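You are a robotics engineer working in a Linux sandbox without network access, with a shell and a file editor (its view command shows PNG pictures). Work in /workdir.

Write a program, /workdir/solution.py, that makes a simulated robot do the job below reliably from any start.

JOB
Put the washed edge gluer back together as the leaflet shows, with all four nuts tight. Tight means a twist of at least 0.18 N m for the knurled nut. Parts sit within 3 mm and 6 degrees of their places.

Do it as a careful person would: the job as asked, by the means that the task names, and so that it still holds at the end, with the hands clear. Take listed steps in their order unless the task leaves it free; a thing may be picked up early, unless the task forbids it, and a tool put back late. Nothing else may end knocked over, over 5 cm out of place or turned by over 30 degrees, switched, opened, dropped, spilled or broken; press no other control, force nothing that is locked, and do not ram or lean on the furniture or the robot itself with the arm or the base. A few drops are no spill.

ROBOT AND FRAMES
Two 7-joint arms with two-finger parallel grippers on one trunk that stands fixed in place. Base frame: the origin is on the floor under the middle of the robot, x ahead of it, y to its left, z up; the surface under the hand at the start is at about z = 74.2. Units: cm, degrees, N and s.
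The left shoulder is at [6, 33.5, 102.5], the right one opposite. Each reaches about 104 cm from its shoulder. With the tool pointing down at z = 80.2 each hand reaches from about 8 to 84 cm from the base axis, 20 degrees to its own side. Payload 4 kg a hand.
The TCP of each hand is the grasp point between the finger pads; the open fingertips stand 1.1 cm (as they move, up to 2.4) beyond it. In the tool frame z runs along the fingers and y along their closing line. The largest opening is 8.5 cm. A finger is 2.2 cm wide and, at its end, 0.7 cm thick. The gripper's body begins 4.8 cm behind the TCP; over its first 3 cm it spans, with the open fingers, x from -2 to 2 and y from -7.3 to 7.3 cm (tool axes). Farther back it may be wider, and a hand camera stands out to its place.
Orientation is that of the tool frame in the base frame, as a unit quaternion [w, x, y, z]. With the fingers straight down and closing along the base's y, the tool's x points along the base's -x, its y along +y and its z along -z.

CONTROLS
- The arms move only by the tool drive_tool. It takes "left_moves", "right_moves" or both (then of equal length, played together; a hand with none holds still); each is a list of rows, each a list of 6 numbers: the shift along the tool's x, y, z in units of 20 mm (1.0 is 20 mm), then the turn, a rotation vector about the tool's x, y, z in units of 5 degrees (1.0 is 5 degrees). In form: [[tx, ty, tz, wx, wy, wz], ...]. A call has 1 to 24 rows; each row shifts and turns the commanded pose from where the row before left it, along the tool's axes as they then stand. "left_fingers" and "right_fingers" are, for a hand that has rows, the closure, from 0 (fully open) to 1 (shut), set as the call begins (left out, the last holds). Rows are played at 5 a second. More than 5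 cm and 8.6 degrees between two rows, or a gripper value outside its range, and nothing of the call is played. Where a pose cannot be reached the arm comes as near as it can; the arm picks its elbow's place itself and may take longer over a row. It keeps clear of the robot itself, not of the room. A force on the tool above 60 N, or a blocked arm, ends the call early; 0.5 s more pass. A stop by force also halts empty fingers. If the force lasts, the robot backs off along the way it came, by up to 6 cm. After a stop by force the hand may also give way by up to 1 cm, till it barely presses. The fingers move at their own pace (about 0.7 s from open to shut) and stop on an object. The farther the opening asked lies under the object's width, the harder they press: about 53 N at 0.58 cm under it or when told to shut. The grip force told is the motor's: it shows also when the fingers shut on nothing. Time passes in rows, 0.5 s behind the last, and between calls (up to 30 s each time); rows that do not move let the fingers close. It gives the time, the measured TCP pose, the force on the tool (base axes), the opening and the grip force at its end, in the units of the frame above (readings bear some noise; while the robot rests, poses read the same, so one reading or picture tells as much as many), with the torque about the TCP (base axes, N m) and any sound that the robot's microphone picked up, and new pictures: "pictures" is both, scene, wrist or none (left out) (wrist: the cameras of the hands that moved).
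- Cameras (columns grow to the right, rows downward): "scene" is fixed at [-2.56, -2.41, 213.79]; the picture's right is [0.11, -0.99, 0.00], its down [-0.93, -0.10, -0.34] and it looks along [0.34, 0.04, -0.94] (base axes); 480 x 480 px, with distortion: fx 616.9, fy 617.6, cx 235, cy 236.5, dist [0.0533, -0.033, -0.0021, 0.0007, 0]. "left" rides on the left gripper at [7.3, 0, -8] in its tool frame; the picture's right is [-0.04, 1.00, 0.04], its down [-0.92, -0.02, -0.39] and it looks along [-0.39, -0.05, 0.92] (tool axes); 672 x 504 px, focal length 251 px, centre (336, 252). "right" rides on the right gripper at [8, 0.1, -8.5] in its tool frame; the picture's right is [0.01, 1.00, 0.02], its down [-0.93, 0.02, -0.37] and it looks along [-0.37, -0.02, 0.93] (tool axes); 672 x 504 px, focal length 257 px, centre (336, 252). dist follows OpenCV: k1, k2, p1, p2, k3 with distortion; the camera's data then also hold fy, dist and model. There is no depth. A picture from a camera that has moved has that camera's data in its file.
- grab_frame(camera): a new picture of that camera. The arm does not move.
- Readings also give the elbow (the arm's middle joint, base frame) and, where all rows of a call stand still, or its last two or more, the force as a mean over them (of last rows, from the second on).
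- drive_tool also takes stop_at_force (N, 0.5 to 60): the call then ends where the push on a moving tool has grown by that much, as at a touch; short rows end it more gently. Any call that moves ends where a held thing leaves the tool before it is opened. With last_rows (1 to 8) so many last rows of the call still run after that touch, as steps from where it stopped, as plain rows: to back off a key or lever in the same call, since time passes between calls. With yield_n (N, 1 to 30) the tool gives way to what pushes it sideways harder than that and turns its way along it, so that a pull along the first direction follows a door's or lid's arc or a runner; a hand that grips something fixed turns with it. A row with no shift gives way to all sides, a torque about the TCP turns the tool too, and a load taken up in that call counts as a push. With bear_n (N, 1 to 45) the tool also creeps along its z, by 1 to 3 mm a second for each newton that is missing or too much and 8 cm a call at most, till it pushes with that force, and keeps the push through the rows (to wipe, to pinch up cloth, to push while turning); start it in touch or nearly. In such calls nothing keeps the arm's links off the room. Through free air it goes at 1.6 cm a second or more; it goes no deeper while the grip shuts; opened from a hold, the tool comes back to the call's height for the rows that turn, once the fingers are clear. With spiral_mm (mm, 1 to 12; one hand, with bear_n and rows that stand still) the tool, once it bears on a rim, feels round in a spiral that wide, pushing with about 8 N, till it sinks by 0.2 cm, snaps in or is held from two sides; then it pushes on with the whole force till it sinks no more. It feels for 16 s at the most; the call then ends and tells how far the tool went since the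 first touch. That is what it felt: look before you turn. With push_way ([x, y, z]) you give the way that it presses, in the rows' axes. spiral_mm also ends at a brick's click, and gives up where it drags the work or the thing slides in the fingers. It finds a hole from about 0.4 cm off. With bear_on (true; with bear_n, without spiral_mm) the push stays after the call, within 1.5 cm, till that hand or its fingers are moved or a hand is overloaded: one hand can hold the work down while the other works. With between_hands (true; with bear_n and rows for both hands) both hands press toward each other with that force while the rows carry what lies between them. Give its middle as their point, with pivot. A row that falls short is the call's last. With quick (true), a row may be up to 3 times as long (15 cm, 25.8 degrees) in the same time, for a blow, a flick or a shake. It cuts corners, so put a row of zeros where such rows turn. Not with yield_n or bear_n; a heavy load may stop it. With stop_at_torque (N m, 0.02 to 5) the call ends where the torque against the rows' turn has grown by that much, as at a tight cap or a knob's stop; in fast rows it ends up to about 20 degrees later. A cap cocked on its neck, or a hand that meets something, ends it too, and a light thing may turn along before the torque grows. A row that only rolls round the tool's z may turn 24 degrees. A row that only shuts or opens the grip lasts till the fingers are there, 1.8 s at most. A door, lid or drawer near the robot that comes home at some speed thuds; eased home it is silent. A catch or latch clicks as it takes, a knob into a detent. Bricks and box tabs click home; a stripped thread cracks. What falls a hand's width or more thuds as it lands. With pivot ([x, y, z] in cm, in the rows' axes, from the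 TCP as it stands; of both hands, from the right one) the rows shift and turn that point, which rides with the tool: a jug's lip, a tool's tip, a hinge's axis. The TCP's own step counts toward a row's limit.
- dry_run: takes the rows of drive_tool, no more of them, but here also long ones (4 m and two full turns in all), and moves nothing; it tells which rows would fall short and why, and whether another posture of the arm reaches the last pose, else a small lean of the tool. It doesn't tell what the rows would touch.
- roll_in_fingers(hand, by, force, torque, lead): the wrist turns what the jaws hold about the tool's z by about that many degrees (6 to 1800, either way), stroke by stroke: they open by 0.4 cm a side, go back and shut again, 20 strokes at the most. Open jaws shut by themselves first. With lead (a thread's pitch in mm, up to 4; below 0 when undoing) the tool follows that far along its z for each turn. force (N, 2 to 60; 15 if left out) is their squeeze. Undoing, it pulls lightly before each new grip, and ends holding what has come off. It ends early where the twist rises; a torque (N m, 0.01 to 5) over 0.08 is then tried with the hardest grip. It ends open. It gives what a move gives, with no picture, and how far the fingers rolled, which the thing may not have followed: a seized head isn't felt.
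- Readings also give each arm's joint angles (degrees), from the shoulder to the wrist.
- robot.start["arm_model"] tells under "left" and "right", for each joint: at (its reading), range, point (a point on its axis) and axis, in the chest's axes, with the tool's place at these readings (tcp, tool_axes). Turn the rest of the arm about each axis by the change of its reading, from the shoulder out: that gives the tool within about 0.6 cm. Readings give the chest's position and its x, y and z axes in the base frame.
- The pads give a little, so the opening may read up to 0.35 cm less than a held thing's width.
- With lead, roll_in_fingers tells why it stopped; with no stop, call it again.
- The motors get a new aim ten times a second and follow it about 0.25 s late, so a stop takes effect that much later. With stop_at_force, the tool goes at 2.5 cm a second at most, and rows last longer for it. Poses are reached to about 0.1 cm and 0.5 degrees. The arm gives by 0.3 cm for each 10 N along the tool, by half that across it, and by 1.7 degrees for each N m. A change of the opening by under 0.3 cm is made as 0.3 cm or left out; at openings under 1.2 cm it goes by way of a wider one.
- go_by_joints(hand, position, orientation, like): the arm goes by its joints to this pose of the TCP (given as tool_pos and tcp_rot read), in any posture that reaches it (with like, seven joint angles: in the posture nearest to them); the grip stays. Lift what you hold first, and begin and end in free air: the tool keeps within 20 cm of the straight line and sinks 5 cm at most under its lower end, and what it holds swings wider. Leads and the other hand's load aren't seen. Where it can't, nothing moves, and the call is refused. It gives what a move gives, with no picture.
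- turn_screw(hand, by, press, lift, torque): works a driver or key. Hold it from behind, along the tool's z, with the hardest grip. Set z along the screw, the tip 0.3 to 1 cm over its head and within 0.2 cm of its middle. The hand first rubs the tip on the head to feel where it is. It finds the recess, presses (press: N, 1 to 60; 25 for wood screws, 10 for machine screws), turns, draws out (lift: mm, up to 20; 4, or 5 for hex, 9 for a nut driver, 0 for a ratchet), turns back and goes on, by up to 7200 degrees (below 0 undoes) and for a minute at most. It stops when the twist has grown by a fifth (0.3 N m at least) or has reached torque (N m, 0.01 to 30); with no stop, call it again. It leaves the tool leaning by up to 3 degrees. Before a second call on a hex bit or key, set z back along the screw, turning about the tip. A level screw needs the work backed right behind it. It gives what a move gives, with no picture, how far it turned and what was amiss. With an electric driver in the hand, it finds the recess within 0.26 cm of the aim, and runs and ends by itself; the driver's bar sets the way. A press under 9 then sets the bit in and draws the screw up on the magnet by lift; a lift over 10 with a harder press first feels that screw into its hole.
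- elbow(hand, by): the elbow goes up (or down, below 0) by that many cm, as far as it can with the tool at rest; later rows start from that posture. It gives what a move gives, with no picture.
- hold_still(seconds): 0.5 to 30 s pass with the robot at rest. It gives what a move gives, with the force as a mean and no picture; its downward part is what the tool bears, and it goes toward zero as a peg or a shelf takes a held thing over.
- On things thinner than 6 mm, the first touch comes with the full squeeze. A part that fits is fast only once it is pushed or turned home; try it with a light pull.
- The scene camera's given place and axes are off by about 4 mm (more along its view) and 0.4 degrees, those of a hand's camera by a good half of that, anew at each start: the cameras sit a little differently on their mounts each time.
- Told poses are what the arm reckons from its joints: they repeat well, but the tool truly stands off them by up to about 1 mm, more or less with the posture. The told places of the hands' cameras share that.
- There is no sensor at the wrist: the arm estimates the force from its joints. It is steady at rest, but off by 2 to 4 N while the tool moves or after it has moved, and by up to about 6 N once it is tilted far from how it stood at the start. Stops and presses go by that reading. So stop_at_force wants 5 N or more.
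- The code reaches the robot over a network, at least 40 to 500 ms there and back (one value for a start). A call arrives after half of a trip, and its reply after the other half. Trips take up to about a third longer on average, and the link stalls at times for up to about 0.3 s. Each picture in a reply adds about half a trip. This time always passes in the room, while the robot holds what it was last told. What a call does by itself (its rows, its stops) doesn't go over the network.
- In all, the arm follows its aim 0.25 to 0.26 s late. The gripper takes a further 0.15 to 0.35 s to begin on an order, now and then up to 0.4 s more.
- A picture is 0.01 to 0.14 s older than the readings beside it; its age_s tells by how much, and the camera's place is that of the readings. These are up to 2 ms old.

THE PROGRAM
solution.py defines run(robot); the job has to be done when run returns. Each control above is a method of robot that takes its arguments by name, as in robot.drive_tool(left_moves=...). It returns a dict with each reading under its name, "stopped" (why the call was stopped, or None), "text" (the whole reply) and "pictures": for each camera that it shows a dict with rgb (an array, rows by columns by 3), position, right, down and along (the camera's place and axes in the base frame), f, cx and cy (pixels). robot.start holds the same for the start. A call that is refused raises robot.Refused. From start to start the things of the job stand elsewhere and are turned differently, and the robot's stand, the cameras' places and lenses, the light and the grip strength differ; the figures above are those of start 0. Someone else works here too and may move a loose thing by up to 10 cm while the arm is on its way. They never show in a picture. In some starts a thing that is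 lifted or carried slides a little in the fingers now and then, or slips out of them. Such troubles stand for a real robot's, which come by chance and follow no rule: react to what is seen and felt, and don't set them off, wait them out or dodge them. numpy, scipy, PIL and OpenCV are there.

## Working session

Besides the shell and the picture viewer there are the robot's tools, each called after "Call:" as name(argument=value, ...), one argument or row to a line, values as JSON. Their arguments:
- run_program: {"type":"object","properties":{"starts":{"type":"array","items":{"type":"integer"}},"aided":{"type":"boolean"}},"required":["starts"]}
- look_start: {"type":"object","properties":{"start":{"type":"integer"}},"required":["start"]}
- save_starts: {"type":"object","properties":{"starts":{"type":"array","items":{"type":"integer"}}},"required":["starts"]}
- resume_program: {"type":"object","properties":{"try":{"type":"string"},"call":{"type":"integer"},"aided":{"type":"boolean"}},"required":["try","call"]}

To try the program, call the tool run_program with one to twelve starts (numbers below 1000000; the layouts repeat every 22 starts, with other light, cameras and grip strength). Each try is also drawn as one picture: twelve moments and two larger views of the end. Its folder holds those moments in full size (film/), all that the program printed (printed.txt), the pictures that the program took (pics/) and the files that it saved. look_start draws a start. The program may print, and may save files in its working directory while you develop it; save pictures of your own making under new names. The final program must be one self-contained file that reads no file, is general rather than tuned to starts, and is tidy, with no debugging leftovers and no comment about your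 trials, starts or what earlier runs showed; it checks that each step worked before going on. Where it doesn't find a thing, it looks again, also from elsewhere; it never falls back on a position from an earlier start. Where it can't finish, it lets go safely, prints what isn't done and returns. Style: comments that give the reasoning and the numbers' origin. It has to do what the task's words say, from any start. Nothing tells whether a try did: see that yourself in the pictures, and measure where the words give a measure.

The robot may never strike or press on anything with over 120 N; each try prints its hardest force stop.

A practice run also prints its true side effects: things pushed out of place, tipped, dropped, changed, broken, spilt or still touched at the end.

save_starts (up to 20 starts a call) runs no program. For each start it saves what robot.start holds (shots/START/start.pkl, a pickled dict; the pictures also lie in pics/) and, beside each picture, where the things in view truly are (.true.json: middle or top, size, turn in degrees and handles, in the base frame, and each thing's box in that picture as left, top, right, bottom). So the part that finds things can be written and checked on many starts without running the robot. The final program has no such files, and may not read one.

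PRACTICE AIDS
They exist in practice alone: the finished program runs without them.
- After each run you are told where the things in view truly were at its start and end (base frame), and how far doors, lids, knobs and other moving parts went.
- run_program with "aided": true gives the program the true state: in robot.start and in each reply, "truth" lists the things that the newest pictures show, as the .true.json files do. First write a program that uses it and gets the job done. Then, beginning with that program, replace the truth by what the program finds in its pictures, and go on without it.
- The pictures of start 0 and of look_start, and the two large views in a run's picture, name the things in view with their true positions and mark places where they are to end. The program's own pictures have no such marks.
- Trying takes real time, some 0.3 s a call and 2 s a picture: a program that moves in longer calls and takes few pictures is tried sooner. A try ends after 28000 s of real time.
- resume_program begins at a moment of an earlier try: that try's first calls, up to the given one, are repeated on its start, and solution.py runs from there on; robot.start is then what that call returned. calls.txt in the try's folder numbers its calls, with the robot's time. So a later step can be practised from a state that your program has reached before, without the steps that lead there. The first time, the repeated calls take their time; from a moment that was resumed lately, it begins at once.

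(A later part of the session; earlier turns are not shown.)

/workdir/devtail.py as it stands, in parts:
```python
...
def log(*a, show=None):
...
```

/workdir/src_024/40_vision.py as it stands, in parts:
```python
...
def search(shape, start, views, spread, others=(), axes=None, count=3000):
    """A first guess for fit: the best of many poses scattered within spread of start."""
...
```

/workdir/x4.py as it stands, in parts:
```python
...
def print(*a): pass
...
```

Call:
run_program(
  starts=[5,2,8,0,3,7,11,13,16,20],
  aided=true,
)

```text
start 5: the program ran to its end; ended at 5307 s after 1767 calls; force stops 0; side effects: gluer block was dropped, not set down; gluer delivery was dropped, not set down; gluer presser was dropped, not set down; picture: runs/025_start5/film.png
truly, at the start (base frame, cm): gluer frame middle [56.9, 3.4, 79.3], turned -83.0 degrees; glue pan middle [38.4, -5.9, 75.7], turned 83.0 degrees; glue roller middle [40.3, 43.5, 76.4], turned -170.0 degrees; pressure roller middle [69.0, 32.0, 75.6], turned 87.0 degrees; bearing block middle [70.7, -11.8, 76.0], turned 6.0 degrees; bearing cap middle [69.1, -28.3, 74.9], turned 44.0 degrees; bearing block middle [70.1, -18.4, 76.0], turned 96.0 degrees; bearing cap middle [61.4, 37.1, 74.9], turned -108.0 degrees; glue wiper middle [38.5, 20.1, 75.0], turned 176.0 degrees; feed table middle [64.2, -37.2, 74.6], turned -146.0 degrees; delivery table middle [59.6, -11.2, 74.6], turned 98.0 degrees; side guide middle [48.6, -28.7, 75.1], turned 70.0 degrees; knurled nut middle [36.2, 13.1, 74.8], turned 120.0 degrees; knurled nut middle [53.7, 15.4, 74.8], turned 121.0 degrees; knurled nut middle [36.5, 5.5, 74.8], turned -27.0 degrees; knurled nut middle [42.5, -18.9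, 74.8], turned -100.0 degrees
truly, at the end (base frame, cm): gluer frame middle [56.9, 3.4, 79.3], turned -83.0 degrees; glue pan middle [15.9, -9.8, 8.2], turned 111.0 degrees; glue roller middle [57.0, 2.7, 79.0], turned -83.0 degrees; pressure roller middle [56.9, 3.4, 82.4], turned 97.0 degrees; bearing block middle [57.6, -2.4, 80.7], turned 97.0 degrees; bearing cap middle [56.2, 9.2, 83.1], turned -83.0 degrees; bearing block middle [56.2, 9.2, 80.7], turned -83.0 degrees; bearing cap middle [57.6, -2.5, 83.1], turned 97.0 degrees; glue wiper middle [59.8, 3.7, 79.3], turned -83.0 degrees; feed table middle [58.3, -26.3, 74.6], turned -154.0 degrees; delivery table middle [63.0, 4.1, 80.6], turned -83.0 degrees; side guide middle [48.6, -28.7, 75.1], turned 70.0 degrees; knurled nut middle [36.2, 13.1, 74.8], turned 120.0 degrees; knurled nut middle [53.7, 15.4, 74.8], turned 121.0 degrees; knurled nut middle [43.1, -19.1, 74.8], turned -111.0 degrees; glue bottle middle [40.7, -42.7, 83.3], turned -55.0 degrees

start 2: the program ran to its end; ended at 2415 s after 811 calls; force stops 0; side effects: gluer presser was dropped, not set down; gluer block was dropped, not set down; gluer block was dropped, not set down; gluer roller was dropped, not set down; picture: runs/025_start2/film.png
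truly, at the start (base frame, cm): gluer frame middle [46.3, -1.1, 79.6], turned -79.0 degrees; glue pan middle [34.6, 13.2, 75.8], turned 67.0 degrees; glue roller middle [46.2, 24.9, 77.5], turned -97.0 degrees; pressure roller middle [28.7, 33.3, 75.7], turned 153.0 degrees; bearing block middle [61.6, 5.2, 76.1], turned 175.0 degrees; bearing cap middle [57.6, -12.5, 75.0], turned 113.0 degrees; bearing block middle [54.0, -20.6, 76.1], turned 162.0 degrees; bearing cap middle [61.8, -33.9, 75.0], turned 69.0 degrees; glue wiper middle [27.6, 24.2, 75.1], turned -39.0 degrees; feed table middle [30.3, -16.0, 74.7], turned 31.0 degrees; delivery table middle [30.8, -35.2, 74.7], turned -133.0 degrees; side guide middle [59.5, -23.6, 75.2], turned -144.0 degrees; knurled nut middle [64.1, -1.1, 74.9], turned 71.0 degrees; knurled nut middle [30.0, 7.1, 74.9], turned 107.0 degrees; knurled nut middle [43.8, -17.1, 74.9], turned -82.0 degrees; knurled nut middle [38.6, 29.6, 74.9], turned -66.0 degrees
truly, at the end (base frame, cm): gluer frame middle [46.3, -1.1, 79.6], turned -79.0 degrees; glue pan middle [46.2, -1.1, 77.1], turned 101.0 degrees; glue roller middle [46.4, -1.9, 79.2], turned -79.0 degrees; pressure roller middle [46.2, -1.1, 82.8], turned -79.0 degrees; bearing block middle [45.1, 4.9, 81.0], turned -79.0 degrees; bearing cap middle [57.6, -12.5, 75.0], turned 113.0 degrees; bearing block middle [47.4, -7.1, 81.0], turned -79.0 degrees; bearing cap middle [77.0, -34.3, 75.2], turned 22.0 degrees; glue wiper middle [64.2, 31.3, 79.2], turned -124.0 degrees; feed table middle [30.3, -16.0, 74.7], turned 31.0 degrees; delivery table middle [30.8, -35.2, 74.7], turned -133.0 degrees; side guide middle [73.0, -50.5, 75.2], turned -115.0 degrees; knurled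 nut middle [64.1, -1.1, 74.9], turned 71.0 degrees; knurled nut middle [30.0, 7.1, 74.9], turned 107.0 degrees; knurled nut middle [43.8, -17.1, 74.9], turned -82.0 degrees; knurled nut middle [38.6, 29.6, 74.9], turned -66.0 degrees

start 8: the program ran to its end; ended at 2950 s after 948 calls; force stops 0; side effects: gluer block was dropped, not set down; gluer delivery was dropped, not set down; gluer presser was dropped, not set down; gluer roller was dropped, not set down; gluer wiper was dropped, not set down; picture: runs/025_start8/film.png
truly, at the start (base frame, cm): gluer frame middle [58.6, 3.3, 78.8], turned -69.0 degrees; glue pan middle [41.6, 1.2, 75.2], turned 37.0 degrees; glue roller middle [49.2, 21.5, 76.0], turned 111.0 degrees; pressure roller middle [72.6, 25.0, 75.1], turned 91.0 degrees; bearing block middle [65.5, -15.2, 75.5], turned -147.0 degrees; bearing cap middle [37.5, 23.1, 74.4], turned -122.0 degrees; bearing block middle [73.8, -4.0, 75.5], turned 97.0 degrees; bearing cap middle [55.7, -31.1, 74.4], turned -170.0 degrees; glue wiper middle [56.1, -14.3, 74.5], turned -172.0 degrees; feed table middle [43.8, -14.7, 74.2], turned 44.0 degrees; delivery table middle [71.5, -27.5, 74.2], turned 26.0 degrees; side guide middle [74.8, 4.2, 74.6], turned 55.0 degrees; knurled nut middle [52.9, -22.3, 74.4], turned 38.0 degrees; knurled nut middle [40.4, 13.7, 74.4], turned -27.0 degrees; knurled nut middle [39.6, -6.4, 74.4], turned 63.0 degrees; knurled nut middle [41.6, -23.9, 74.4], turned 2.0 degrees
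truly, at the end (base frame, cm): gluer frame middle [58.6, 3.3, 78.8], turned -69.0 degrees; glue pan middle [59.1, 3.5, 76.8], turned 112.0 degrees; glue roller middle [58.8, 2.6, 78.6], turned -69.0 degrees; pressure roller middle [58.6, 3.2, 81.9], turned 111.0 degrees; bearing block middle [60.7, -2.2, 80.2], turned -69.0 degrees; bearing cap middle [56.6, 8.7, 82.7], turned 112.0 degrees; bearing block middle [56.5, 8.7, 80.3], turned 110.0 degrees; bearing cap middle [60.7, -2.2, 82.6], turned -69.0 degrees; glue wiper middle [55.4, 0.0, 75.8], turned -82.0 degrees; feed table middle [53.3, 1.2, 80.1], turned -69.0 degrees; delivery table middle [64.3, 5.4, 80.1], turned -69.0 degrees; side guide middle [51.4, 2.5, 81.3], turned 111.0 degrees; knurled nut middle [52.9, -22.3, 74.4], turned 38.0 degrees; knurled nut middle [40.4, 13.7, 74.4], turned -27.0 degrees; knurled nut middle [39.6, -6.4, 74.4], turned 63.0 degrees; knurled nut middle [58.4, -3.0, 83.8], turned 42.0 degrees

start 0: the program ran to its end; ended at 3382 s after 1058 calls; force stops 0; side effects: gluer roller was dropped, not set down; gluer presser was dropped, not set down; gluer block was dropped, not set down; gluer block was dropped, not set down; gluer delivery was dropped, not set down; picture: runs/025_start0/film.png
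truly, at the start (base frame, cm): gluer frame middle [44.3, 2.7, 79.5], turned -94.0 degrees; glue pan middle [28.1, 6.7, 75.7], turned 82.0 degrees; glue roller middle [63.3, 32.2, 76.5], turned 91.0 degrees; pressure roller middle [36.9, 40.6, 75.6], turned 22.0 degrees; bearing block middle [53.2, -20.8, 76.0], turned -126.0 degrees; bearing cap middle [61.5, -4.8, 74.9], turned -31.0 degrees; bearing block middle [50.7, -15.7, 76.0], turned 92.0 degrees; bearing cap middle [60.0, -16.2, 74.9], turned -178.0 degrees; glue wiper middle [50.3, 14.0, 75.0], turned 165.0 degrees; feed table middle [45.8, -34.7, 74.6], turned -178.0 degrees; delivery table middle [33.1, -21.8, 74.6], turned 120.0 degrees; side guide middle [38.0, -11.8, 75.1], turned 94.0 degrees; knurled nut middle [54.8, -27.1, 74.8], turned 93.0 degrees; knurled nut middle [25.8, -9.5, 74.8], turned 59.0 degrees; knurled nut middle [28.6, 34.0, 74.8], turned -7.0 degrees; knurled nut middle [44.8, -22.7, 74.8], turned -150.0 degrees
truly, at the end (base frame, cm): gluer frame middle [44.3, 2.6, 79.5], turned -94.0 degrees; glue pan middle [44.3, 2.7, 77.0], turned -94.0 degrees; glue roller middle [44.2, 1.9, 79.1], turned -94.0 degrees; pressure roller middle [44.2, 2.6, 82.7], turned 85.0 degrees; bearing block middle [44.8, 8.7, 80.9], turned -94.0 degrees; bearing cap middle [43.8, -3.4, 83.4], turned -94.0 degrees; bearing block middle [43.8, -3.4, 80.9], turned -94.0 degrees; bearing cap middle [44.8, 8.7, 83.4], turned 85.0 degrees; glue wiper middle [47.2, 2.5, 79.4], turned -94.0 degrees; feed table middle [38.3, 3.1, 80.8], turned -94.0 degrees; delivery table middle [50.5, 2.2, 80.8], turned -95.0 degrees; side guide middle [37.2, 5.0, 82.1], turned -94.0 degrees; knurled nut middle [54.8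, -27.1, 74.8], turned 93.0 degrees; knurled nut middle [42.4, 13.8, 74.8], turned 91.0 degrees; knurled nut middle [28.6, 34.0, 74.8], turned -7.0 degrees; knurled nut middle [41.3, -3.2, 84.6], turned -79.0 degrees

start 3: the program did not end by itself; ended at 760 s after 278 calls; force stops 0; side effects: gluer roller on the floor; picture: runs/025_start3/film.png
truly, at the start (base frame, cm): gluer frame middle [57.4, 2.1, 79.6], turned -99.0 degrees; glue pan middle [41.3, 24.4, 75.9], turned -84.0 degrees; glue roller middle [50.2, 36.8, 76.7], turned -72.0 degrees; pressure roller middle [68.0, 18.8, 76.2], turned 136.0 degrees; bearing block middle [38.6, -11.4, 76.2], turned -40.0 degrees; bearing cap middle [62.6, 32.3, 75.2], turned -163.0 degrees; bearing block middle [48.1, -32.6, 76.2], turned 153.0 degrees; bearing cap middle [39.8, -2.4, 75.2], turned 11.0 degrees; glue wiper middle [42.7, -25.0, 75.3], turned -105.0 degrees; feed table middle [39.3, 11.9, 74.9], turned 170.0 degrees; delivery table middle [52.8, -22.5, 74.9], turned 66.0 degrees; side guide middle [56.1, -33.2, 75.4], turned 47.0 degrees; knurled nut middle [77.1, 7.3, 75.1], turned 60.0 degrees; knurled nut middle [67.3, -22.6, 75.1], turned -145.0 degrees; knurled nut middle [66.8, -30.3, 75.1], turned -119.0 degrees; knurled nut middle [46.3, -17.6, 75.1], turned -42.0 degrees
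truly, at the end (base frame, cm): gluer frame middle [57.4, 2.1, 79.6], turned -99.0 degrees; glue pan middle [57.4, 2.1, 77.2], turned 81.0 degrees; glue roller middle [-10.1, 47.7, 2.7], turned 154.0 degrees; pressure roller middle [68.3, 18.7, 76.2], turned 138.0 degrees; bearing block middle [38.6, -11.4, 76.2], turned -40.0 degrees; bearing cap middle [62.6, 32.3, 75.2], turned -163.0 degrees; bearing block middle [48.1, -32.6, 76.2], turned 153.0 degrees; bearing cap middle [39.8, -2.4, 75.2], turned 11.0 degrees; glue wiper middle [42.7, -25.0, 75.3], turned -105.0 degrees; feed table middle [39.3, 11.9, 74.9], turned 170.0 degrees; delivery table middle [52.8, -22.5, 74.9], turned 66.0 degrees; side guide middle [56.1, -33.2, 75.4], turned 47.0 degrees; knurled nut middle [77.1, 7.3, 75.1], turned 60.0 degrees; knurled nut middle [67.3, -22.6, 75.1], turned -145.0 degrees; knurled nut middle [46.3, -17.6, 75.1], turned -42.0 degrees; roller rest middle [61.8, 20.3, 76.2], turned -109.0 degrees

start 7: the program ran to its end; ended at 2273 s after 815 calls; force stops 0; side effects: gluer rest was pushed out of place; gluer block was dropped, not set down; gluer roller was dropped, not set down; gluer block was dropped, not set down; gluer presser was dropped, not set down; picture: runs/025_start7/film.png
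truly, at the start (base frame, cm): gluer frame middle [59.6, 3.4, 78.3], turned 15.0 degrees; glue pan middle [47.4, 18.2, 74.6], turned 175.0 degrees; glue roller middle [74.5, 38.9, 75.4], turned -177.0 degrees; pressure roller middle [71.0, 25.5, 74.5], turned -72.0 degrees; bearing block middle [57.2, -34.2, 74.9], turned 52.0 degrees; bearing cap middle [64.6, -18.0, 73.8], turned 53.0 degrees; bearing block middle [67.4, -28.6, 74.9], turned -60.0 degrees; bearing cap middle [57.3, 18.2, 73.8], turned 118.0 degrees; glue wiper middle [49.8, -27.7, 73.9], turned -118.0 degrees; feed table middle [42.5, -18.2, 73.5], turned 14.0 degrees; delivery table middle [42.8, 7.9, 73.5], turned -96.0 degrees; side guide middle [51.2, -12.9, 74.0], turned 50.0 degrees; knurled nut middle [77.9, -17.7, 73.7], turned 25.0 degrees; knurled nut middle [54.9, -26.0, 73.7], turned -5.0 degrees; knurled nut middle [49.0, 30.9, 73.7], turned -28.0 degrees; knurled nut middle [73.8, -11.1, 73.7], turned -151.0 degrees
truly, at the end (base frame, cm): 
truly, parts that move: small blank side panel turns from 180 (shut) to 0 (open) degrees: -0 at the start, -0 to -0 on the way, -0 at the end

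start 11: the program ran to its end; ended at 2019 s after 739 calls; force stops 0; side effects: none; picture: runs/025_start11/film.png
truly, at the start (base frame, cm): gluer frame middle [44.0, 5.2, 79.2], turned 153.0 degrees; glue pan middle [31.5, 14.0, 75.4], turned -126.0 degrees; glue roller middle [32.0, 32.9, 76.2], turned 150.0 degrees; pressure roller middle [64.7, 26.7, 75.3], turned -15.0 degrees; bearing block middle [60.8, 8.7, 75.7], turned 41.0 degrees; bearing cap middle [30.8, -23.9, 74.6], turned -166.0 degrees; bearing block middle [50.0, -25.3, 75.7], turned 21.0 degrees; bearing cap middle [39.8, -28.1, 74.6], turned -96.0 degrees; glue wiper middle [24.7, 15.2, 74.7], turned -108.0 degrees; feed table middle [44.4, -18.9, 74.3], turned -17.0 degrees; delivery table middle [47.7, -41.6, 74.3], turned -5.0 degrees; side guide middle [55.5, -30.5, 74.8], turned -64.0 degrees; knurled nut middle [60.6, -5.7, 74.5], turned -158.0 degrees; knurled nut middle [30.6, -11.2, 74.5], turned 2.0 degrees; knurled nut middle [28.6, -2.2, 74.5], turned 103.0 degrees; knurled nut middle [52.3, -16.7, 74.5], turned 69.0 degrees
truly, at the end (base frame, cm): gluer frame middle [44.0, 5.2, 79.2], turned 153.0 degrees; glue pan middle [44.1, 5.2, 76.7], turned 153.0 degrees; glue roller middle [43.4, 5.5, 78.9], turned 153.0 degrees; pressure roller middle [44.1, 5.2, 82.5], turned -27.0 degrees; bearing block middle [49.6, 2.4, 80.7], turned 153.0 degrees; bearing cap middle [30.8, -23.9, 74.6], turned -166.0 degrees; bearing block middle [38.5, 8.0, 80.7], turned 153.0 degrees; bearing cap middle [43.0, -28.9, 74.7], turned -96.0 degrees; glue wiper middle [42.7, 2.5, 79.2], turned 153.0 degrees; feed table middle [44.4, -19.0, 74.3], turned -16.0 degrees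; delivery table middle [47.7, -41.6, 74.3], turned -5.0 degrees; side guide middle [55.5, -30.5, 74.8], turned -64.0 degrees; knurled nut middle [60.6, -5.7, 74.5], turned -158.0 degrees; knurled nut middle [30.6, -11.2, 74.5], turned 2.0 degrees; knurled nut middle [28.6, -2.2, 74.5], turned 103.0 degrees; knurled nut middle [52.3, -16.7, 74.5], turned 69.0 degrees
truly, parts that move: small blank side panel turns from 180 (shut) to 0 (open) degrees: -0 at the start, -0 to -0 on the way, -0 at the end

start 13: the program ran to its end; ended at 6284 s after 1901 calls; force stops 0; side effects: gluer nut on the floor; gluer feed was dropped, not set down; gluer roller was dropped, not set down; gluer block was dropped, not set down; gluer delivery was dropped, not set down; picture: runs/025_start13/film.png
truly, at the start (base frame, cm): gluer frame middle [51.4, -0.9, 78.2], turned -101.0 degrees; glue pan middle [46.2, 19.6, 74.6], turned 97.0 degrees; glue roller middle [65.6, 19.2, 76.3], turned -101.0 degrees; pressure roller middle [75.0, 8.6, 74.5], turned 34.0 degrees; bearing block middle [68.5, -6.1, 74.9], turned -81.0 degrees; bearing cap middle [75.5, 0.1, 73.8], turned 7.0 degrees; bearing block middle [70.8, -13.6, 74.9], turned 163.0 degrees; bearing cap middle [60.6, -30.9, 73.8], turned 162.0 degrees; glue wiper middle [65.5, -29.2, 73.9], turned -122.0 degrees; feed table middle [51.6, -26.4, 73.6], turned -100.0 degrees; delivery table middle [47.2, -37.9, 73.6], turned 79.0 degrees; side guide middle [43.3, -31.1, 74.0], turned -120.0 degrees; knurled nut middle [55.1, -19.5, 73.7], turned 124.0 degrees; knurled nut middle [54.5, 22.3, 73.7], turned -50.0 degrees; knurled nut middle [77.9, -21.7, 73.7], turned 82.0 degrees; knurled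 nut middle [57.5, -43.2, 73.7], turned 81.0 degrees
truly, at the end (base frame, cm): gluer frame middle [51.4, -0.9, 78.2], turned -101.0 degrees; glue pan middle [51.3, -0.8, 75.9], turned 79.0 degrees; glue roller middle [79.6, 8.2, 75.3], turned -51.0 degrees; pressure roller middle [83.8, 8.1, 74.5], turned 73.0 degrees; bearing block middle [50.3, -6.6, 79.6], turned -101.0 degrees; bearing cap middle [50.3, -6.6, 82.0], turned -102.0 degrees; bearing block middle [52.5, 4.9, 79.6], turned -101.0 degrees; bearing cap middle [52.5, 4.9, 82.0], turned -101.0 degrees; glue wiper middle [58.5, 32.4, 73.9], turned 42.0 degrees; feed table middle [45.8, 0.2, 79.5], turned -101.0 degrees; delivery table middle [57.3, -2.1, 79.5], turned -101.0 degrees; side guide middle [44.8, 2.2, 80.7], turned 79.0 degrees; knurled nut middle [57.4, -16.4, 74.4], turned 151.0 degrees; knurled nut middle [54.5, 22.3, 73.7], turned -50.0 degrees; knurled nut middle [77.9, -21.7, 73.7], turned 82.0 degrees; small blank side panel middle [60.4, 46.1, 77.0], turned to -0.0 degrees (shut 180.0, open 0.0)
truly, parts that move: small blank side panel turns from 180 (shut) to 0 (open) degrees: -0 at the start, -0 to -0 on the way, -0 at the end

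start 16: the program ran to its end; ended at 7894 s after 2719 calls; force stops 0; side effects: gluer wiper on the floor; gluer guide on the floor; gluer block was dropped, not set down; gluer presser was dropped, not set down; gluer roller was dropped, not set down; picture: runs/025_start16/film.png
truly, at the start (base frame, cm): gluer frame middle [52.3, -3.0, 79.8], turned -97.0 degrees; glue pan middle [38.1, 10.9, 76.1], turned 173.0 degrees; glue roller middle [61.2, 19.1, 77.3], turned -120.0 degrees; pressure roller middle [34.1, 25.0, 76.0], turned 159.0 degrees; bearing block middle [31.9, 1.3, 76.5], turned 39.0 degrees; bearing cap middle [60.1, -36.2, 75.4], turned 141.0 degrees; bearing block middle [57.5, -21.6, 76.5], turned -45.0 degrees; bearing cap middle [42.6, -34.3, 75.4], turned 129.0 degrees; glue wiper middle [32.9, 20.1, 75.5], turned -10.0 degrees; feed table middle [38.3, -48.5, 75.1], turned -13.0 degrees; delivery table middle [44.5, -17.9, 75.1], turned -140.0 degrees; side guide middle [45.7, 15.9, 75.6], turned -67.0 degrees; knurled nut middle [65.4, -5.8, 75.3], turned 84.0 degrees; knurled nut middle [45.7, -28.7, 75.3], turned -75.0 degrees; knurled nut middle [34.1, -16.4, 75.3], turned -61.0 degrees; knurled nut middle [33.6, -27.3, 75.3], turned 156.0 degrees
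truly, at the end (base frame, cm): gluer frame middle [52.3, -3.0, 79.8], turned -97.0 degrees; glue pan middle [52.3, -3.0, 77.5], turned -97.0 degrees; glue roller middle [52.2, -3.8, 79.5], turned -97.0 degrees; pressure roller middle [52.3, -3.0, 83.0], turned 83.0 degrees; bearing block middle [53.0, 2.8, 81.3], turned -97.0 degrees; bearing cap middle [53.0, 2.8, 83.6], turned -98.0 degrees; bearing block middle [51.6, -8.9, 81.3], turned 83.0 degrees; bearing cap middle [51.6, -8.9, 83.6], turned -97.0 degrees; feed table middle [46.5, -2.3, 81.1], turned -96.0 degrees; delivery table middle [58.4, -3.7, 81.1], turned -97.0 degrees; side guide middle [28.3, 7.4, 1.4], turned 164.0 degrees; knurled nut middle [65.4, -5.8, 75.3], turned 84.0 degrees; knurled nut middle [45.7, -28.7, 75.3], turned -75.0 degrees; knurled nut middle [48.9, -1.5, 77.3], turned -109.0 degrees; knurled nut middle [33.6, -27.3, 75.3], turned 156.0 degrees; small blank side panel middle [48.0, 42.1, 78.6], turned to -0.0 degrees (shut 180.0, open 0.0)
truly, parts that move: small blank side panel turns from 180 (shut) to 0 (open) degrees: -0 at the start, -0 to -0 on the way, -0 at the end

start 20: the program ran to its end; ended at 5659 s after 1861 calls; force stops 7, the hardest at 74 N; side effects: gluer roller on the floor; gluer nut on the floor; gluer rest was pushed out of place; gluer delivery was dropped, not set down; gluer roller was dropped, not set down; gluer feed was dropped, not set down; picture: runs/025_start20/film.png
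truly, at the start (base frame, cm): gluer frame middle [50.0, 5.7, 78.7], turned -90.0 degrees; glue pan middle [37.2, 23.6, 75.1], turned 109.0 degrees; glue roller middle [45.8, 41.9, 75.8], turned 168.0 degrees; pressure roller middle [49.8, 24.5, 75.0], turned -50.0 degrees; bearing block middle [64.7, -8.0, 75.4], turned -72.0 degrees; bearing cap middle [38.7, -19.1, 74.3], turned 56.0 degrees; bearing block middle [61.5, -30.0, 75.4], turned 71.0 degrees; bearing cap middle [69.7, -26.4, 74.3], turned -138.0 degrees; glue wiper middle [69.8, 0.2, 74.4], turned 73.0 degrees; feed table middle [38.2, -9.1, 74.0], turned -106.0 degrees; delivery table middle [49.2, -9.2, 74.0], turned -176.0 degrees; side guide middle [47.6, -21.7, 74.5], turned -82.0 degrees; knurled nut middle [59.3, -15.2, 74.2], turned 102.0 degrees; knurled nut middle [32.2, 34.1, 74.2], turned -2.0 degrees; knurled nut middle [53.6, -29.9, 74.2], turned -63.0 degrees; knurled nut middle [33.4, -0.6, 74.2], turned 43.0 degrees
truly, at the end (base frame, cm): gluer frame middle [50.0, 5.7, 78.7], turned -90.0 degrees; glue pan middle [50.0, 5.8, 76.4], turned -90.0 degrees; pressure roller middle [50.0, 5.7, 81.8], turned -90.0 degrees; bearing block middle [50.0, -0.2, 80.1], turned 90.0 degrees; bearing cap middle [50.0, -0.2, 82.5], turned -90.0 degrees; bearing block middle [50.1, 11.6, 80.1], turned -90.0 degrees; bearing cap middle [50.0, 11.7, 82.5], turned 90.0 degrees; glue wiper middle [54.8, -37.9, 74.4], turned -105.0 degrees; feed table middle [43.1, -11.2, 77.2], turned -143.0 degrees; delivery table middle [56.2, 5.7, 80.0], turned -90.0 degrees; side guide middle [47.6, -21.7, 74.5], turned -82.0 degrees; knurled nut middle [59.3, -15.2, 74.2], turned 102.0 degrees; knurled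 nut middle [53.6, -29.9, 74.2], turned -63.0 degrees; knurled nut middle [47.6, 11.6, 83.7], turned 81.0 degrees; glue bottle middle [43.6, -40.2, 82.7], turned -140.0 degrees; small blank side panel middle [47.7, 53.9, 77.5], turned to -0.0 degrees (shut 180.0, open 0.0)
truly, parts that move: small blank side panel turns from 180 (shut) to 0 (open) degrees: -0 at the start, -0 to -0 on the way, -0 at the end
```

```bash
cd /workdir; cat > ep.py <<'E'
"""one line per recovery episode"""
import sys,glob,re
for d in sorted(glob.glob('/workdir/runs/%s*'%sys.argv[1])):
    try: L=open(d+'/log.txt').read().splitlines()
    except: continue
    out=[];cur=None
    for l in L:
        c=l.split()[0] if l.split() else ''
        if 'INJECT' in l:
            if cur: out.append(cur)
            cur=[c+' '+re.search(r'INJECT (\D+)',l).group(1).strip()+':']
        elif 'TROUBLE' in l and 'TROUBLE drop' not in l:
            t=l.split('TROUBLE ')[1]
            k=next((v for w,v in (('not in sight','UNSEEN'),('missed','MISS'),('get round','SNAG'),('no longer','GONE'),('no arm','NOARM'),('no way','REFUSED'),('slipped','SLIP'),('sit right','BADSIT'),('come up','STUCK'),('go into','NOSEAT'),('other way','FLIP')) if w in t),t[:50])
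            if cur is None: cur=[c+' NAT '+t[4:20]+':']
            cur.append(k)
        elif cur is not None:
            if ' inspect ' in l:
                m=re.search(r'(\d\.\d\d) <\[(\S+) (\S+) (\S+)\] yaw \S+ tilt (\S+)>',l)
                if float(m.group(1))>.61: cur.append('(%.0f,%.0f,t%.0f)'%(float(m.group(2)),float(m.group(3)),float(m.group(5))))
            elif 'GAVEUP' in l: cur.append('GAVEUP'); out.append(cur); cur=None
            elif ' check ' in l and not any('sit right' in x for x in L[L.index(l):L.index(l)+6]): cur.append('ok'); out.append(cur); cur=None
    if cur: out.append(cur)
    for o in out:
        s=' '.join(o); s=re.sub(r'( (\S+ )?[A-Z]+)\1+',r'\1*',s)
        print(d.split('/')[-1].replace('_start','/'),s[:260])
E
python ep.py 025; for r in 014 015 02[0-3]; do python ep.py $r; done
```

```text
025/0 c55 glue pan: (20,7,t172) (28,17,t0) ok
025/0 c138 glue roller: (60,26,t83) ok
025/0 c192 glue wiper: (50,18,t89) (28,19,t90) (64,22,t0) ok
025/0 c326 bearing block: (49,-7,t83) (28,19,t89) stopped (left hand): the held thing left the tool; (28,26,t90) (61,7,t180) ok
025/0 c481 bearing block: (47,-28,t89) STUCK (48,-29,t89) (52,-20,t89) stopped (right hand): the arm was blocked (forearm (61,10,t179) ok
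025/0 c638 pressure roller: (44,35,t178) ok
025/0 c733 knurled nut: (41,-24,t1) STUCK (41,-24,t2) ok
025/0 c826 delivery table: (46,-11,t0) ok
025/0 c873 NAT feed table is no: GONE (45,-37,t0) stopped (right hand): the arm was blocked; the com stopped in row 1 (right hand): the arm was blocked (52,-14,t0) STUCK (52,-14,t0) stopped in row 5 (right hand): the held thing left (52,-14,t0) ok
025/0 c1016 NAT side guide is no: GONE (33,-17,t180) ok
025/11 c54 glue pan: stopped (right hand): the arm was blocked (forearm (12,20,t1) ok
025/11 c214 glue roller: (36,27,t70) ok
025/11 c268 glue wiper: (30,15,t89) FLIP (30,15,t90) FLIP* (30,15,t90) (64,37,t90) (31,16,t90) (40,37,t0) ok
025/11 c498 bearing block: (62,6,t89) (28,25,t179) ok
025/11 c630 bearing cap: (39,-8,t179) stopped (right hand): the arm was blocked; the com (39,-8,t180) (43,-29,t89) stopped (right hand): the arm was blocked; the com stopped (right hand): the arm was blocked (forearm stopped (right hand): the arm was blocked (forearm
025/13 c53 NAT fingers missed t: MISS (44,27,t0)
025/13 c85 glue pan: (48,19,t90) (55,31,t90) (46,28,t0) ok
025/13 c207 glue roller: (51,-1,t83) GONE UNSEEN (52,-1,t79) GONE (51,-1,t140) GONE (51,-1,t52) GONE (51,-1,t39) MISS (51,-1,t42) MISS (51,-1,t85) MISS (51,-0,t64) GONE (51,-1,t69) GONE GAVEUP
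025/13 c733 glue wiper: (62,-18,t112) SNAG* (62,-18,t112) NOARM* (46,16,t111) (49,28,t90) stopped in row 4 (left hand): the held thing left  (58,32,t90) FLIP GAVEUP
025/13 c948 bearing block: (75,2,t174) SNAG (75,2,t179) ok
025/13 c1044 NAT pressure roller : GONE (82,7,t50) SNAG (82,7,t47) SNAG (82,7,t137) SNAG (82,7,t25) SNAG (82,7,t139) SNAG (82,7,t47) SNAG (82,7,t48) SNAG (82,7,t147) SNAG (82,7,t40) SNAG (84,8,t180) SNAG GAVEUP
025/13 c1318 NAT bearing cap is n: GONE (61,-33,t1)
025/13 c1350 bearing cap: (68,-33,t0) ok
025/13 c1396 NAT bearing cap is n: GONE (84,0,t2) ok
025/13 c1469 knurled nut: UNSEEN (50,-36,t74) stopped in row 2 (right hand): the arm was blocked stopped in row 2 (right hand): the arm was blocked stopped in row 2 (right hand): the arm was blocked stopped (right hand): the arm was blocked (forearm stopped (right ha
025/13 c1601 delivery table: (67,-23,t180) (73,1,t90) FLIP* (73,1,t90) (70,4,t90) (70,7,t0) ok
025/13 c1839 feed table: (49,-25,t0) ok
025/16 c55 glue pan: (40,12,t0) ok
025/16 c108 glue roller: (35,21,t30) ok
025/16 c215 NAT glue wiper is no: GONE UNSEEN UNSEEN* GAVEUP
025/16 c824 bearing block: (35,-7,t180) ok
025/16 c895 NAT pressure roller : GONE (33,25,t90)
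025/16 c925 pressure roller: (48,7,t153) ok
025/16 c1021 knurled nut: UNSEEN UNSEEN* GAVEUP
025/16 c1867 NAT side guide is no: GONE UNSEEN UNSEEN* GAVEUP
025/2 c55 glue pan: (41,11,t0) (28,-2,t0) ok
025/2 c144 glue roller: (46,27,t171) ok
025/2 c197 glue wiper: (36,9,t110) (64,31,t90) GONE* GAVEUP
025/2 c470 bearing block: (67,6,t91) (40,-23,t180) ok
025/2 c559 bearing block: (64,-25,t89) (28,19,t180) ok
025/2 c650 pressure roller: (27,26,t179) ok
025/2 c696 NAT bearing cap is n: GONE (62,-38,t1)
025/2 c728 bearing cap: stopped (right hand): the arm was blocked (hand on stopped in row 3 (right hand): the arm was blocked stopped in row 3 (right hand): the arm was blocked stopped in row 3 (right hand): the arm was blocked stopped in row 3 (right hand): the arm
025/20 c55 glue pan: (43,15,t9) ok
025/20 c108 glue roller: UNSEEN* stopped (right hand): the arm was blocked (forearm UNSEEN* stopped (right hand): the arm was blocked (hand on UNSEEN UNSEEN* GAVEUP
025/20 c933 glue wiper: (70,2,t179) (37,-29,t90) (73,-14,t90) stopped in row 3 (right hand): the force on the to stopped in row 3 (right hand): the force on the to stopped in row 3 (right hand): the force on the to stopped in row 3 (right hand): the force on the to s
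025/20 c1172 bearing block: (56,-8,t89) (67,-2,t90) (61,-8,t180) ok
025/20 c1327 NAT pressure roller : GONE (55,34,t90) ok
025/20 c1380 bearing cap: (62,2,t166) (58,-8,t90) (70,-5,t90) (67,1,t0) ok
025/20 c1579 knurled nut: (36,13,t1) ok
025/20 c1641 delivery table: (53,-18,t180) (67,1,t90) (37,-20,t90) (49,-14,t0) ok
025/20 c1803 feed table: (40,-6,t180) (51,5,t152) NOARM NOARM* NOARM GAVEUP
025/3 c55 glue pan: (38,22,t90) (72,27,t1) ok
025/3 c143 glue roller: UNSEEN
025/5 c54 glue pan: (64,-37,t178) stopped (right hand): the held thing left the tool (58,-26,t175) NOARM NOARM* NOARM GAVEUP
025/5 c203 glue wiper: (33,34,t90) (40,31,t90) (40,25,t1) ok
025/5 c323 NAT ped in row 5 (ri: stopped in row 5 (right hand): the held thing left UNSEEN UNSEEN* UNSEEN (70,-17,t124) ok
025/5 c762 bearing block: (68,-10,t180) ok
025/5 c817 pressure roller: (67,31,t90) ok
025/5 c870 bearing cap: (55,27,t89) (73,-11,t0) ok
025/5 c981 knurled nut: UNSEEN (63,-12,t81) NOARM NOARM* NOARM GAVEUP
025/5 c1134 delivery table: (41,-23,t179) (40,-5,t90) (40,-2,t0) ok
025/5 c1250 NAT feed table is no: GONE UNSEEN UNSEEN* GAVEUP
025/7 c53 NAT fingers missed t: MISS (46,21,t0)
025/7 c85 glue pan: (48,17,t89) (43,-5,t0) ok
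025/7 c175 glue roller: (76,38,t2) ok
025/7 c229 glue wiper: (49,-19,t90) (46,-29,t90) (43,-32,t90) (73,-35,t1) ok
025/7 c386 bearing block: (63,-22,t90) (43,-2,t90) (43,-8,t180) ok
025/7 c509 bearing block: (71,-24,t90) (43,-2,t90) (43,-5,t180) ok
025/7 c624 NAT pressure roller : GONE (69,24,t180)
025/7 c656 pressure roller: (62,22,t180) ok
025/7 c702 NAT bearing cap is n: GONE (66,-7,t1)
025/7 c734 bearing cap: (66,-21,t90) stopped (right hand): the held thing left the tool (66,-20,t179) stopped in row 3 (right hand): the arm was blocked stopped in row 3 (right hand): the arm was blocked stopped in row 3 (right hand): the arm was blocked stopped in 
025/8 c75 glue roller: (56,13,t156) ok
025/8 c192 glue wiper: (55,0,t75) SNAG (55,0,t104) NOARM NOARM* NOARM GAVEUP
025/8 c275 bearing block: (64,-6,t90) (40,1,t180) ok
025/8 c365 pressure roller: (72,34,t180) ok
025/8 c440 bearing cap: (54,25,t180) (40,7,t180) (40,4,t90) (61,-11,t1) ok
025/8 c597 NAT fingers missed t: MISS (43,-29,t1)
025/8 c629 knurled nut: (46,-22,t1) ok
025/8 c693 delivery table: (68,-12,t180) (40,22,t90) (43,22,t0) ok
025/8 c837 side guide: (77,0,t89) (43,1,t90) (40,7,t180) ok
014/1 c113 NAT glue wiper does : BADSIT ok
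014/11 c67 NAT glue roller is n: GONE ok
014/11 c188 NAT fingers missed t: MISS ok
014/11 c276 NAT t does not come : a nut does not come tight ok
014/11 c408 NAT rm can bring the: NOARM NOARM* NOARM
014/12 c67 NAT glue roller is n: GONE SNAG SNAG*
014/3 c217 NAT bearing cap does: NOSEAT ok
014/3 c334 NAT t does not come : a nut does not come tight a nut does not come tight ok
014/3 c502 NAT rm can bring the: NOARM NOARM* NOARM
014/5 c122 NAT ped in row 5 (ri: stopped in row 5 (right hand): the held thing left NOARM NOARM*
014/6 c206 NAT ped (right hand): stopped (right hand): the held thing left the tool ok
014/6 c353 NAT t does not come : a nut does not come tight SNAG* a nut does not come tight
014/9 c69 NAT fingers did not : SNAG SNAG* SNAG
015/12 c225 NAT knurled nut did : STUCK (37,7,t1) ok
015/14 c88 NAT glue wiper lies : FLIP (58,9,t0) FLIP*
015/15 c112 NAT glue wiper does : BADSIT NOSEAT (43,25,t0) ok
015/15 c213 NAT bearing block di: STUCK (61,-14,t89) (40,4,t180) ok
015/15 c553 NAT feed table did n: STUCK (39,-11,t0) stopped in row 4 (left hand): the held thing left  (55,-17,t180) REFUSED REFUSED*
015/3 c220 NAT fingers missed t: MISS (62,-34,t2) ok
015/5 c87 NAT glue wiper lies : FLIP (38,20,t0) FLIP* (38,20,t1) FLIP (38,20,t0) FLIP (38,20,t1) FLIP (38,20,t0) FLIP
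015/6 c385 NAT ped (right hand): stopped (right hand): the held thing left the tool (35,-25,t0) ok
015/7 c113 NAT bearing block di: STUCK (67,-27,t90) STUCK (67,-27,t90) (43,-2,t179) ok
015/7 c429 NAT ped in row 4 (ri: stopped in row 4 (right hand): the held thing left (78,-15,t0) (43,1,t1) ok
015/7 c578 NAT ped (right hand): stopped (right hand): the held thing left the tool (59,-11,t0) (43,1,t0) ok
015/7 c671 NAT ped (right hand): stopped (right hand): the held thing left the tool (51,-13,t180) ok
015/8 c157 NAT fingers missed t: MISS (76,20,t179) ok
021/5 c53 NAT ped (right hand): stopped (right hand): the held thing left the tool (57,3,t0)
022/14 c111 NAT glue wiper does : BADSIT ok
023/17 c366 NAT fingers missed t: MISS (43,-29,t0) ok
023/18 c116 NAT bearing block di: STUCK (42,-15,t90) MISS (42,-15,t90) (43,-8,t180) ok
023/19 c285 NAT fingers missed t: MISS (39,25,t0) ok
023/4 c339 NAT fingers missed t: MISS (34,-26,t0) ok
023/5 c223 NAT ped (left hand):: stopped (left hand): the held thing left the tool; (47,15,t179) MISS (47,16,t180) MISS (48,17,t179) MISS (48,18,t180) MISS (49,24,t179) MISS (51,25,t179) MISS* (51,25,t180) MISS (51,25,t179) MISS* (51,24,t179) MISS
```

```bash
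cd /workdir && for s in 0 11 13 2 20 7; do echo == $s; grep -E "  ! .*(blocked|force on the)" runs/025_start$s/log.txt | cut -c1-150 | awk '{k=$0; sub(/^[^!]*!/,"",k); k=substr(k,1,70); if(k!=p) print; p=k}' | head -7; done; grep -h blocked runs/025_start{0,11,2,20}/log.txt | grep TROUBLE | cut -c1-330 | awk '{k=substr($0,20,70)} !s[k]++' | head -8;  grep -c blocked runs/0{14,15,23}*/log.txt | grep -v ':0'
```

```text
== 0
c567 1737s    ! go_by_joints stopped (right hand): the arm was blocked (forearm on something outside); the commanded pose is now the measur
c904 2867s    ! go_by_joints stopped (right hand): the arm was blocked; the commanded pose is now the measured one
c906 2870s    ! drive_tool stopped in row 1 (right hand): the arm was blocked; the commanded pose is now the measured one
== 11
c118 336s    ! go_by_joints stopped (right hand): the arm was blocked (forearm on something outside); the commanded pose is now the measur
c661 1789s    ! go_by_joints stopped (right hand): the arm was blocked; the commanded pose is now the measured one
c726 1985s    ! go_by_joints stopped (right hand): the arm was blocked (forearm on something outside); the commanded pose is now the measur
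== 13
c1566 5107s    ! drive_tool stopped in row 2 (right hand): the arm was blocked; the commanded pose is now the measured one
c1569 5140s    ! drive_tool stopped in row 2 (right hand): the arm was blocked (forearm on something outside); the commanded pose is now t
c1574 5208s    ! go_by_joints stopped (right hand): the arm was blocked (forearm on something outside); the commanded pose is now the measur
c1581 5308s    ! drive_tool stopped in row 4 (right hand): the arm was blocked; the commanded pose is now the measured one
c1582 5309s    ! drive_tool stopped in row 2 (right hand): the arm was blocked; the commanded pose is now the measured one
c1586 5343s    ! drive_tool stopped in row 2 (right hand): the arm was blocked (forearm on something outside); the commanded pose is now t
c1589 5377s    ! drive_tool stopped in row 2 (right hand): the arm was blocked; the commanded pose is now the measured one
== 2
c738 2187s    ! go_by_joints stopped (right hand): the arm was blocked (hand on something outside); the commanded pose is now the measured 
c747 2216s    ! drive_tool stopped in row 3 (right hand): the arm was blocked (hand on something outside); the commanded pose is now the 
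c756 2244s    ! drive_tool stopped in row 3 (right hand): the arm was blocked (forearm on something outside); the commanded pose is now t
c765 2272s    ! drive_tool stopped in row 3 (right hand): the arm was blocked; the commanded pose is now the measured one
c774 2300s    ! drive_tool stopped in row 3 (right hand): the arm was blocked (hand on something outside); the commanded pose is now the 
c783 2328s    ! drive_tool stopped in row 5 (right hand): the arm was blocked (hand on something outside); the commanded pose is now the 
c801 2385s    ! drive_tool stopped in row 3 (right hand): the arm was blocked (hand on something outside); the commanded pose is now the 
== 20
c349 1065s    ! go_by_joints stopped (right hand): the arm was blocked (forearm on something outside); the commanded pose is now the measur
c587 1824s    ! go_by_joints stopped (right hand): the arm was blocked (hand on something outside); the commanded pose is now the measured 
c1058 3297s    ! drive_tool stopped in row 3 (right hand): the force on the tool passed its limit at 73 N (the readings are from after the
== 7
c788 2221s    ! drive_tool stopped in row 3 (right hand): the arm was blocked; the commanded pose is now the measured one
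c789 2222s    ! drive_tool stopped in row 1 (right hand): the arm was blocked; the commanded pose is now the measured one
c792 2228s    ! drive_tool stopped in row 3 (right hand): the arm was blocked; the commanded pose is now the measured one
c800 2242s    ! drive_tool stopped in row 2 (right hand): the arm was blocked (forearm on something outside); the commanded pose is now t
c803 2248s    ! drive_tool stopped in row 3 (right hand): the arm was blocked; the commanded pose is now the measured one
c807 2254s    ! drive_tool stopped in row 2 (right hand): the arm was blocked; the commanded pose is now the measured one
c814 2268s    ! go_by_joints stopped (right hand): the arm was blocked; the commanded pose is now the measured one
c567 1737s TROUBLE stopped (right hand): the arm was blocked (forearm on something outside); the commanded pose is now the measured one
c904 2867s TROUBLE stopped (right hand): the arm was blocked; the commanded pose is now the measured one
c906 2870s TROUBLE stopped in row 1 (right hand): the arm was blocked; the commanded pose is now the measured one
c118 336s TROUBLE stopped (right hand): the arm was blocked (forearm on something outside); the commanded pose is now the measured one
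c738 2187s TROUBLE stopped (right hand): the arm was blocked (hand on something outside); the commanded pose is now the measured one
c747 2216s TROUBLE stopped in row 3 (right hand): the arm was blocked (hand on something outside); the commanded pose is now the measured one
c756 2244s TROUBLE stopped in row 3 (right hand): the arm was blocked (forearm on something outside); the commanded pose is now the measured one
c765 2272s TROUBLE stopped in row 3 (right hand): the arm was blocked; the commanded pose is now the measured one
```

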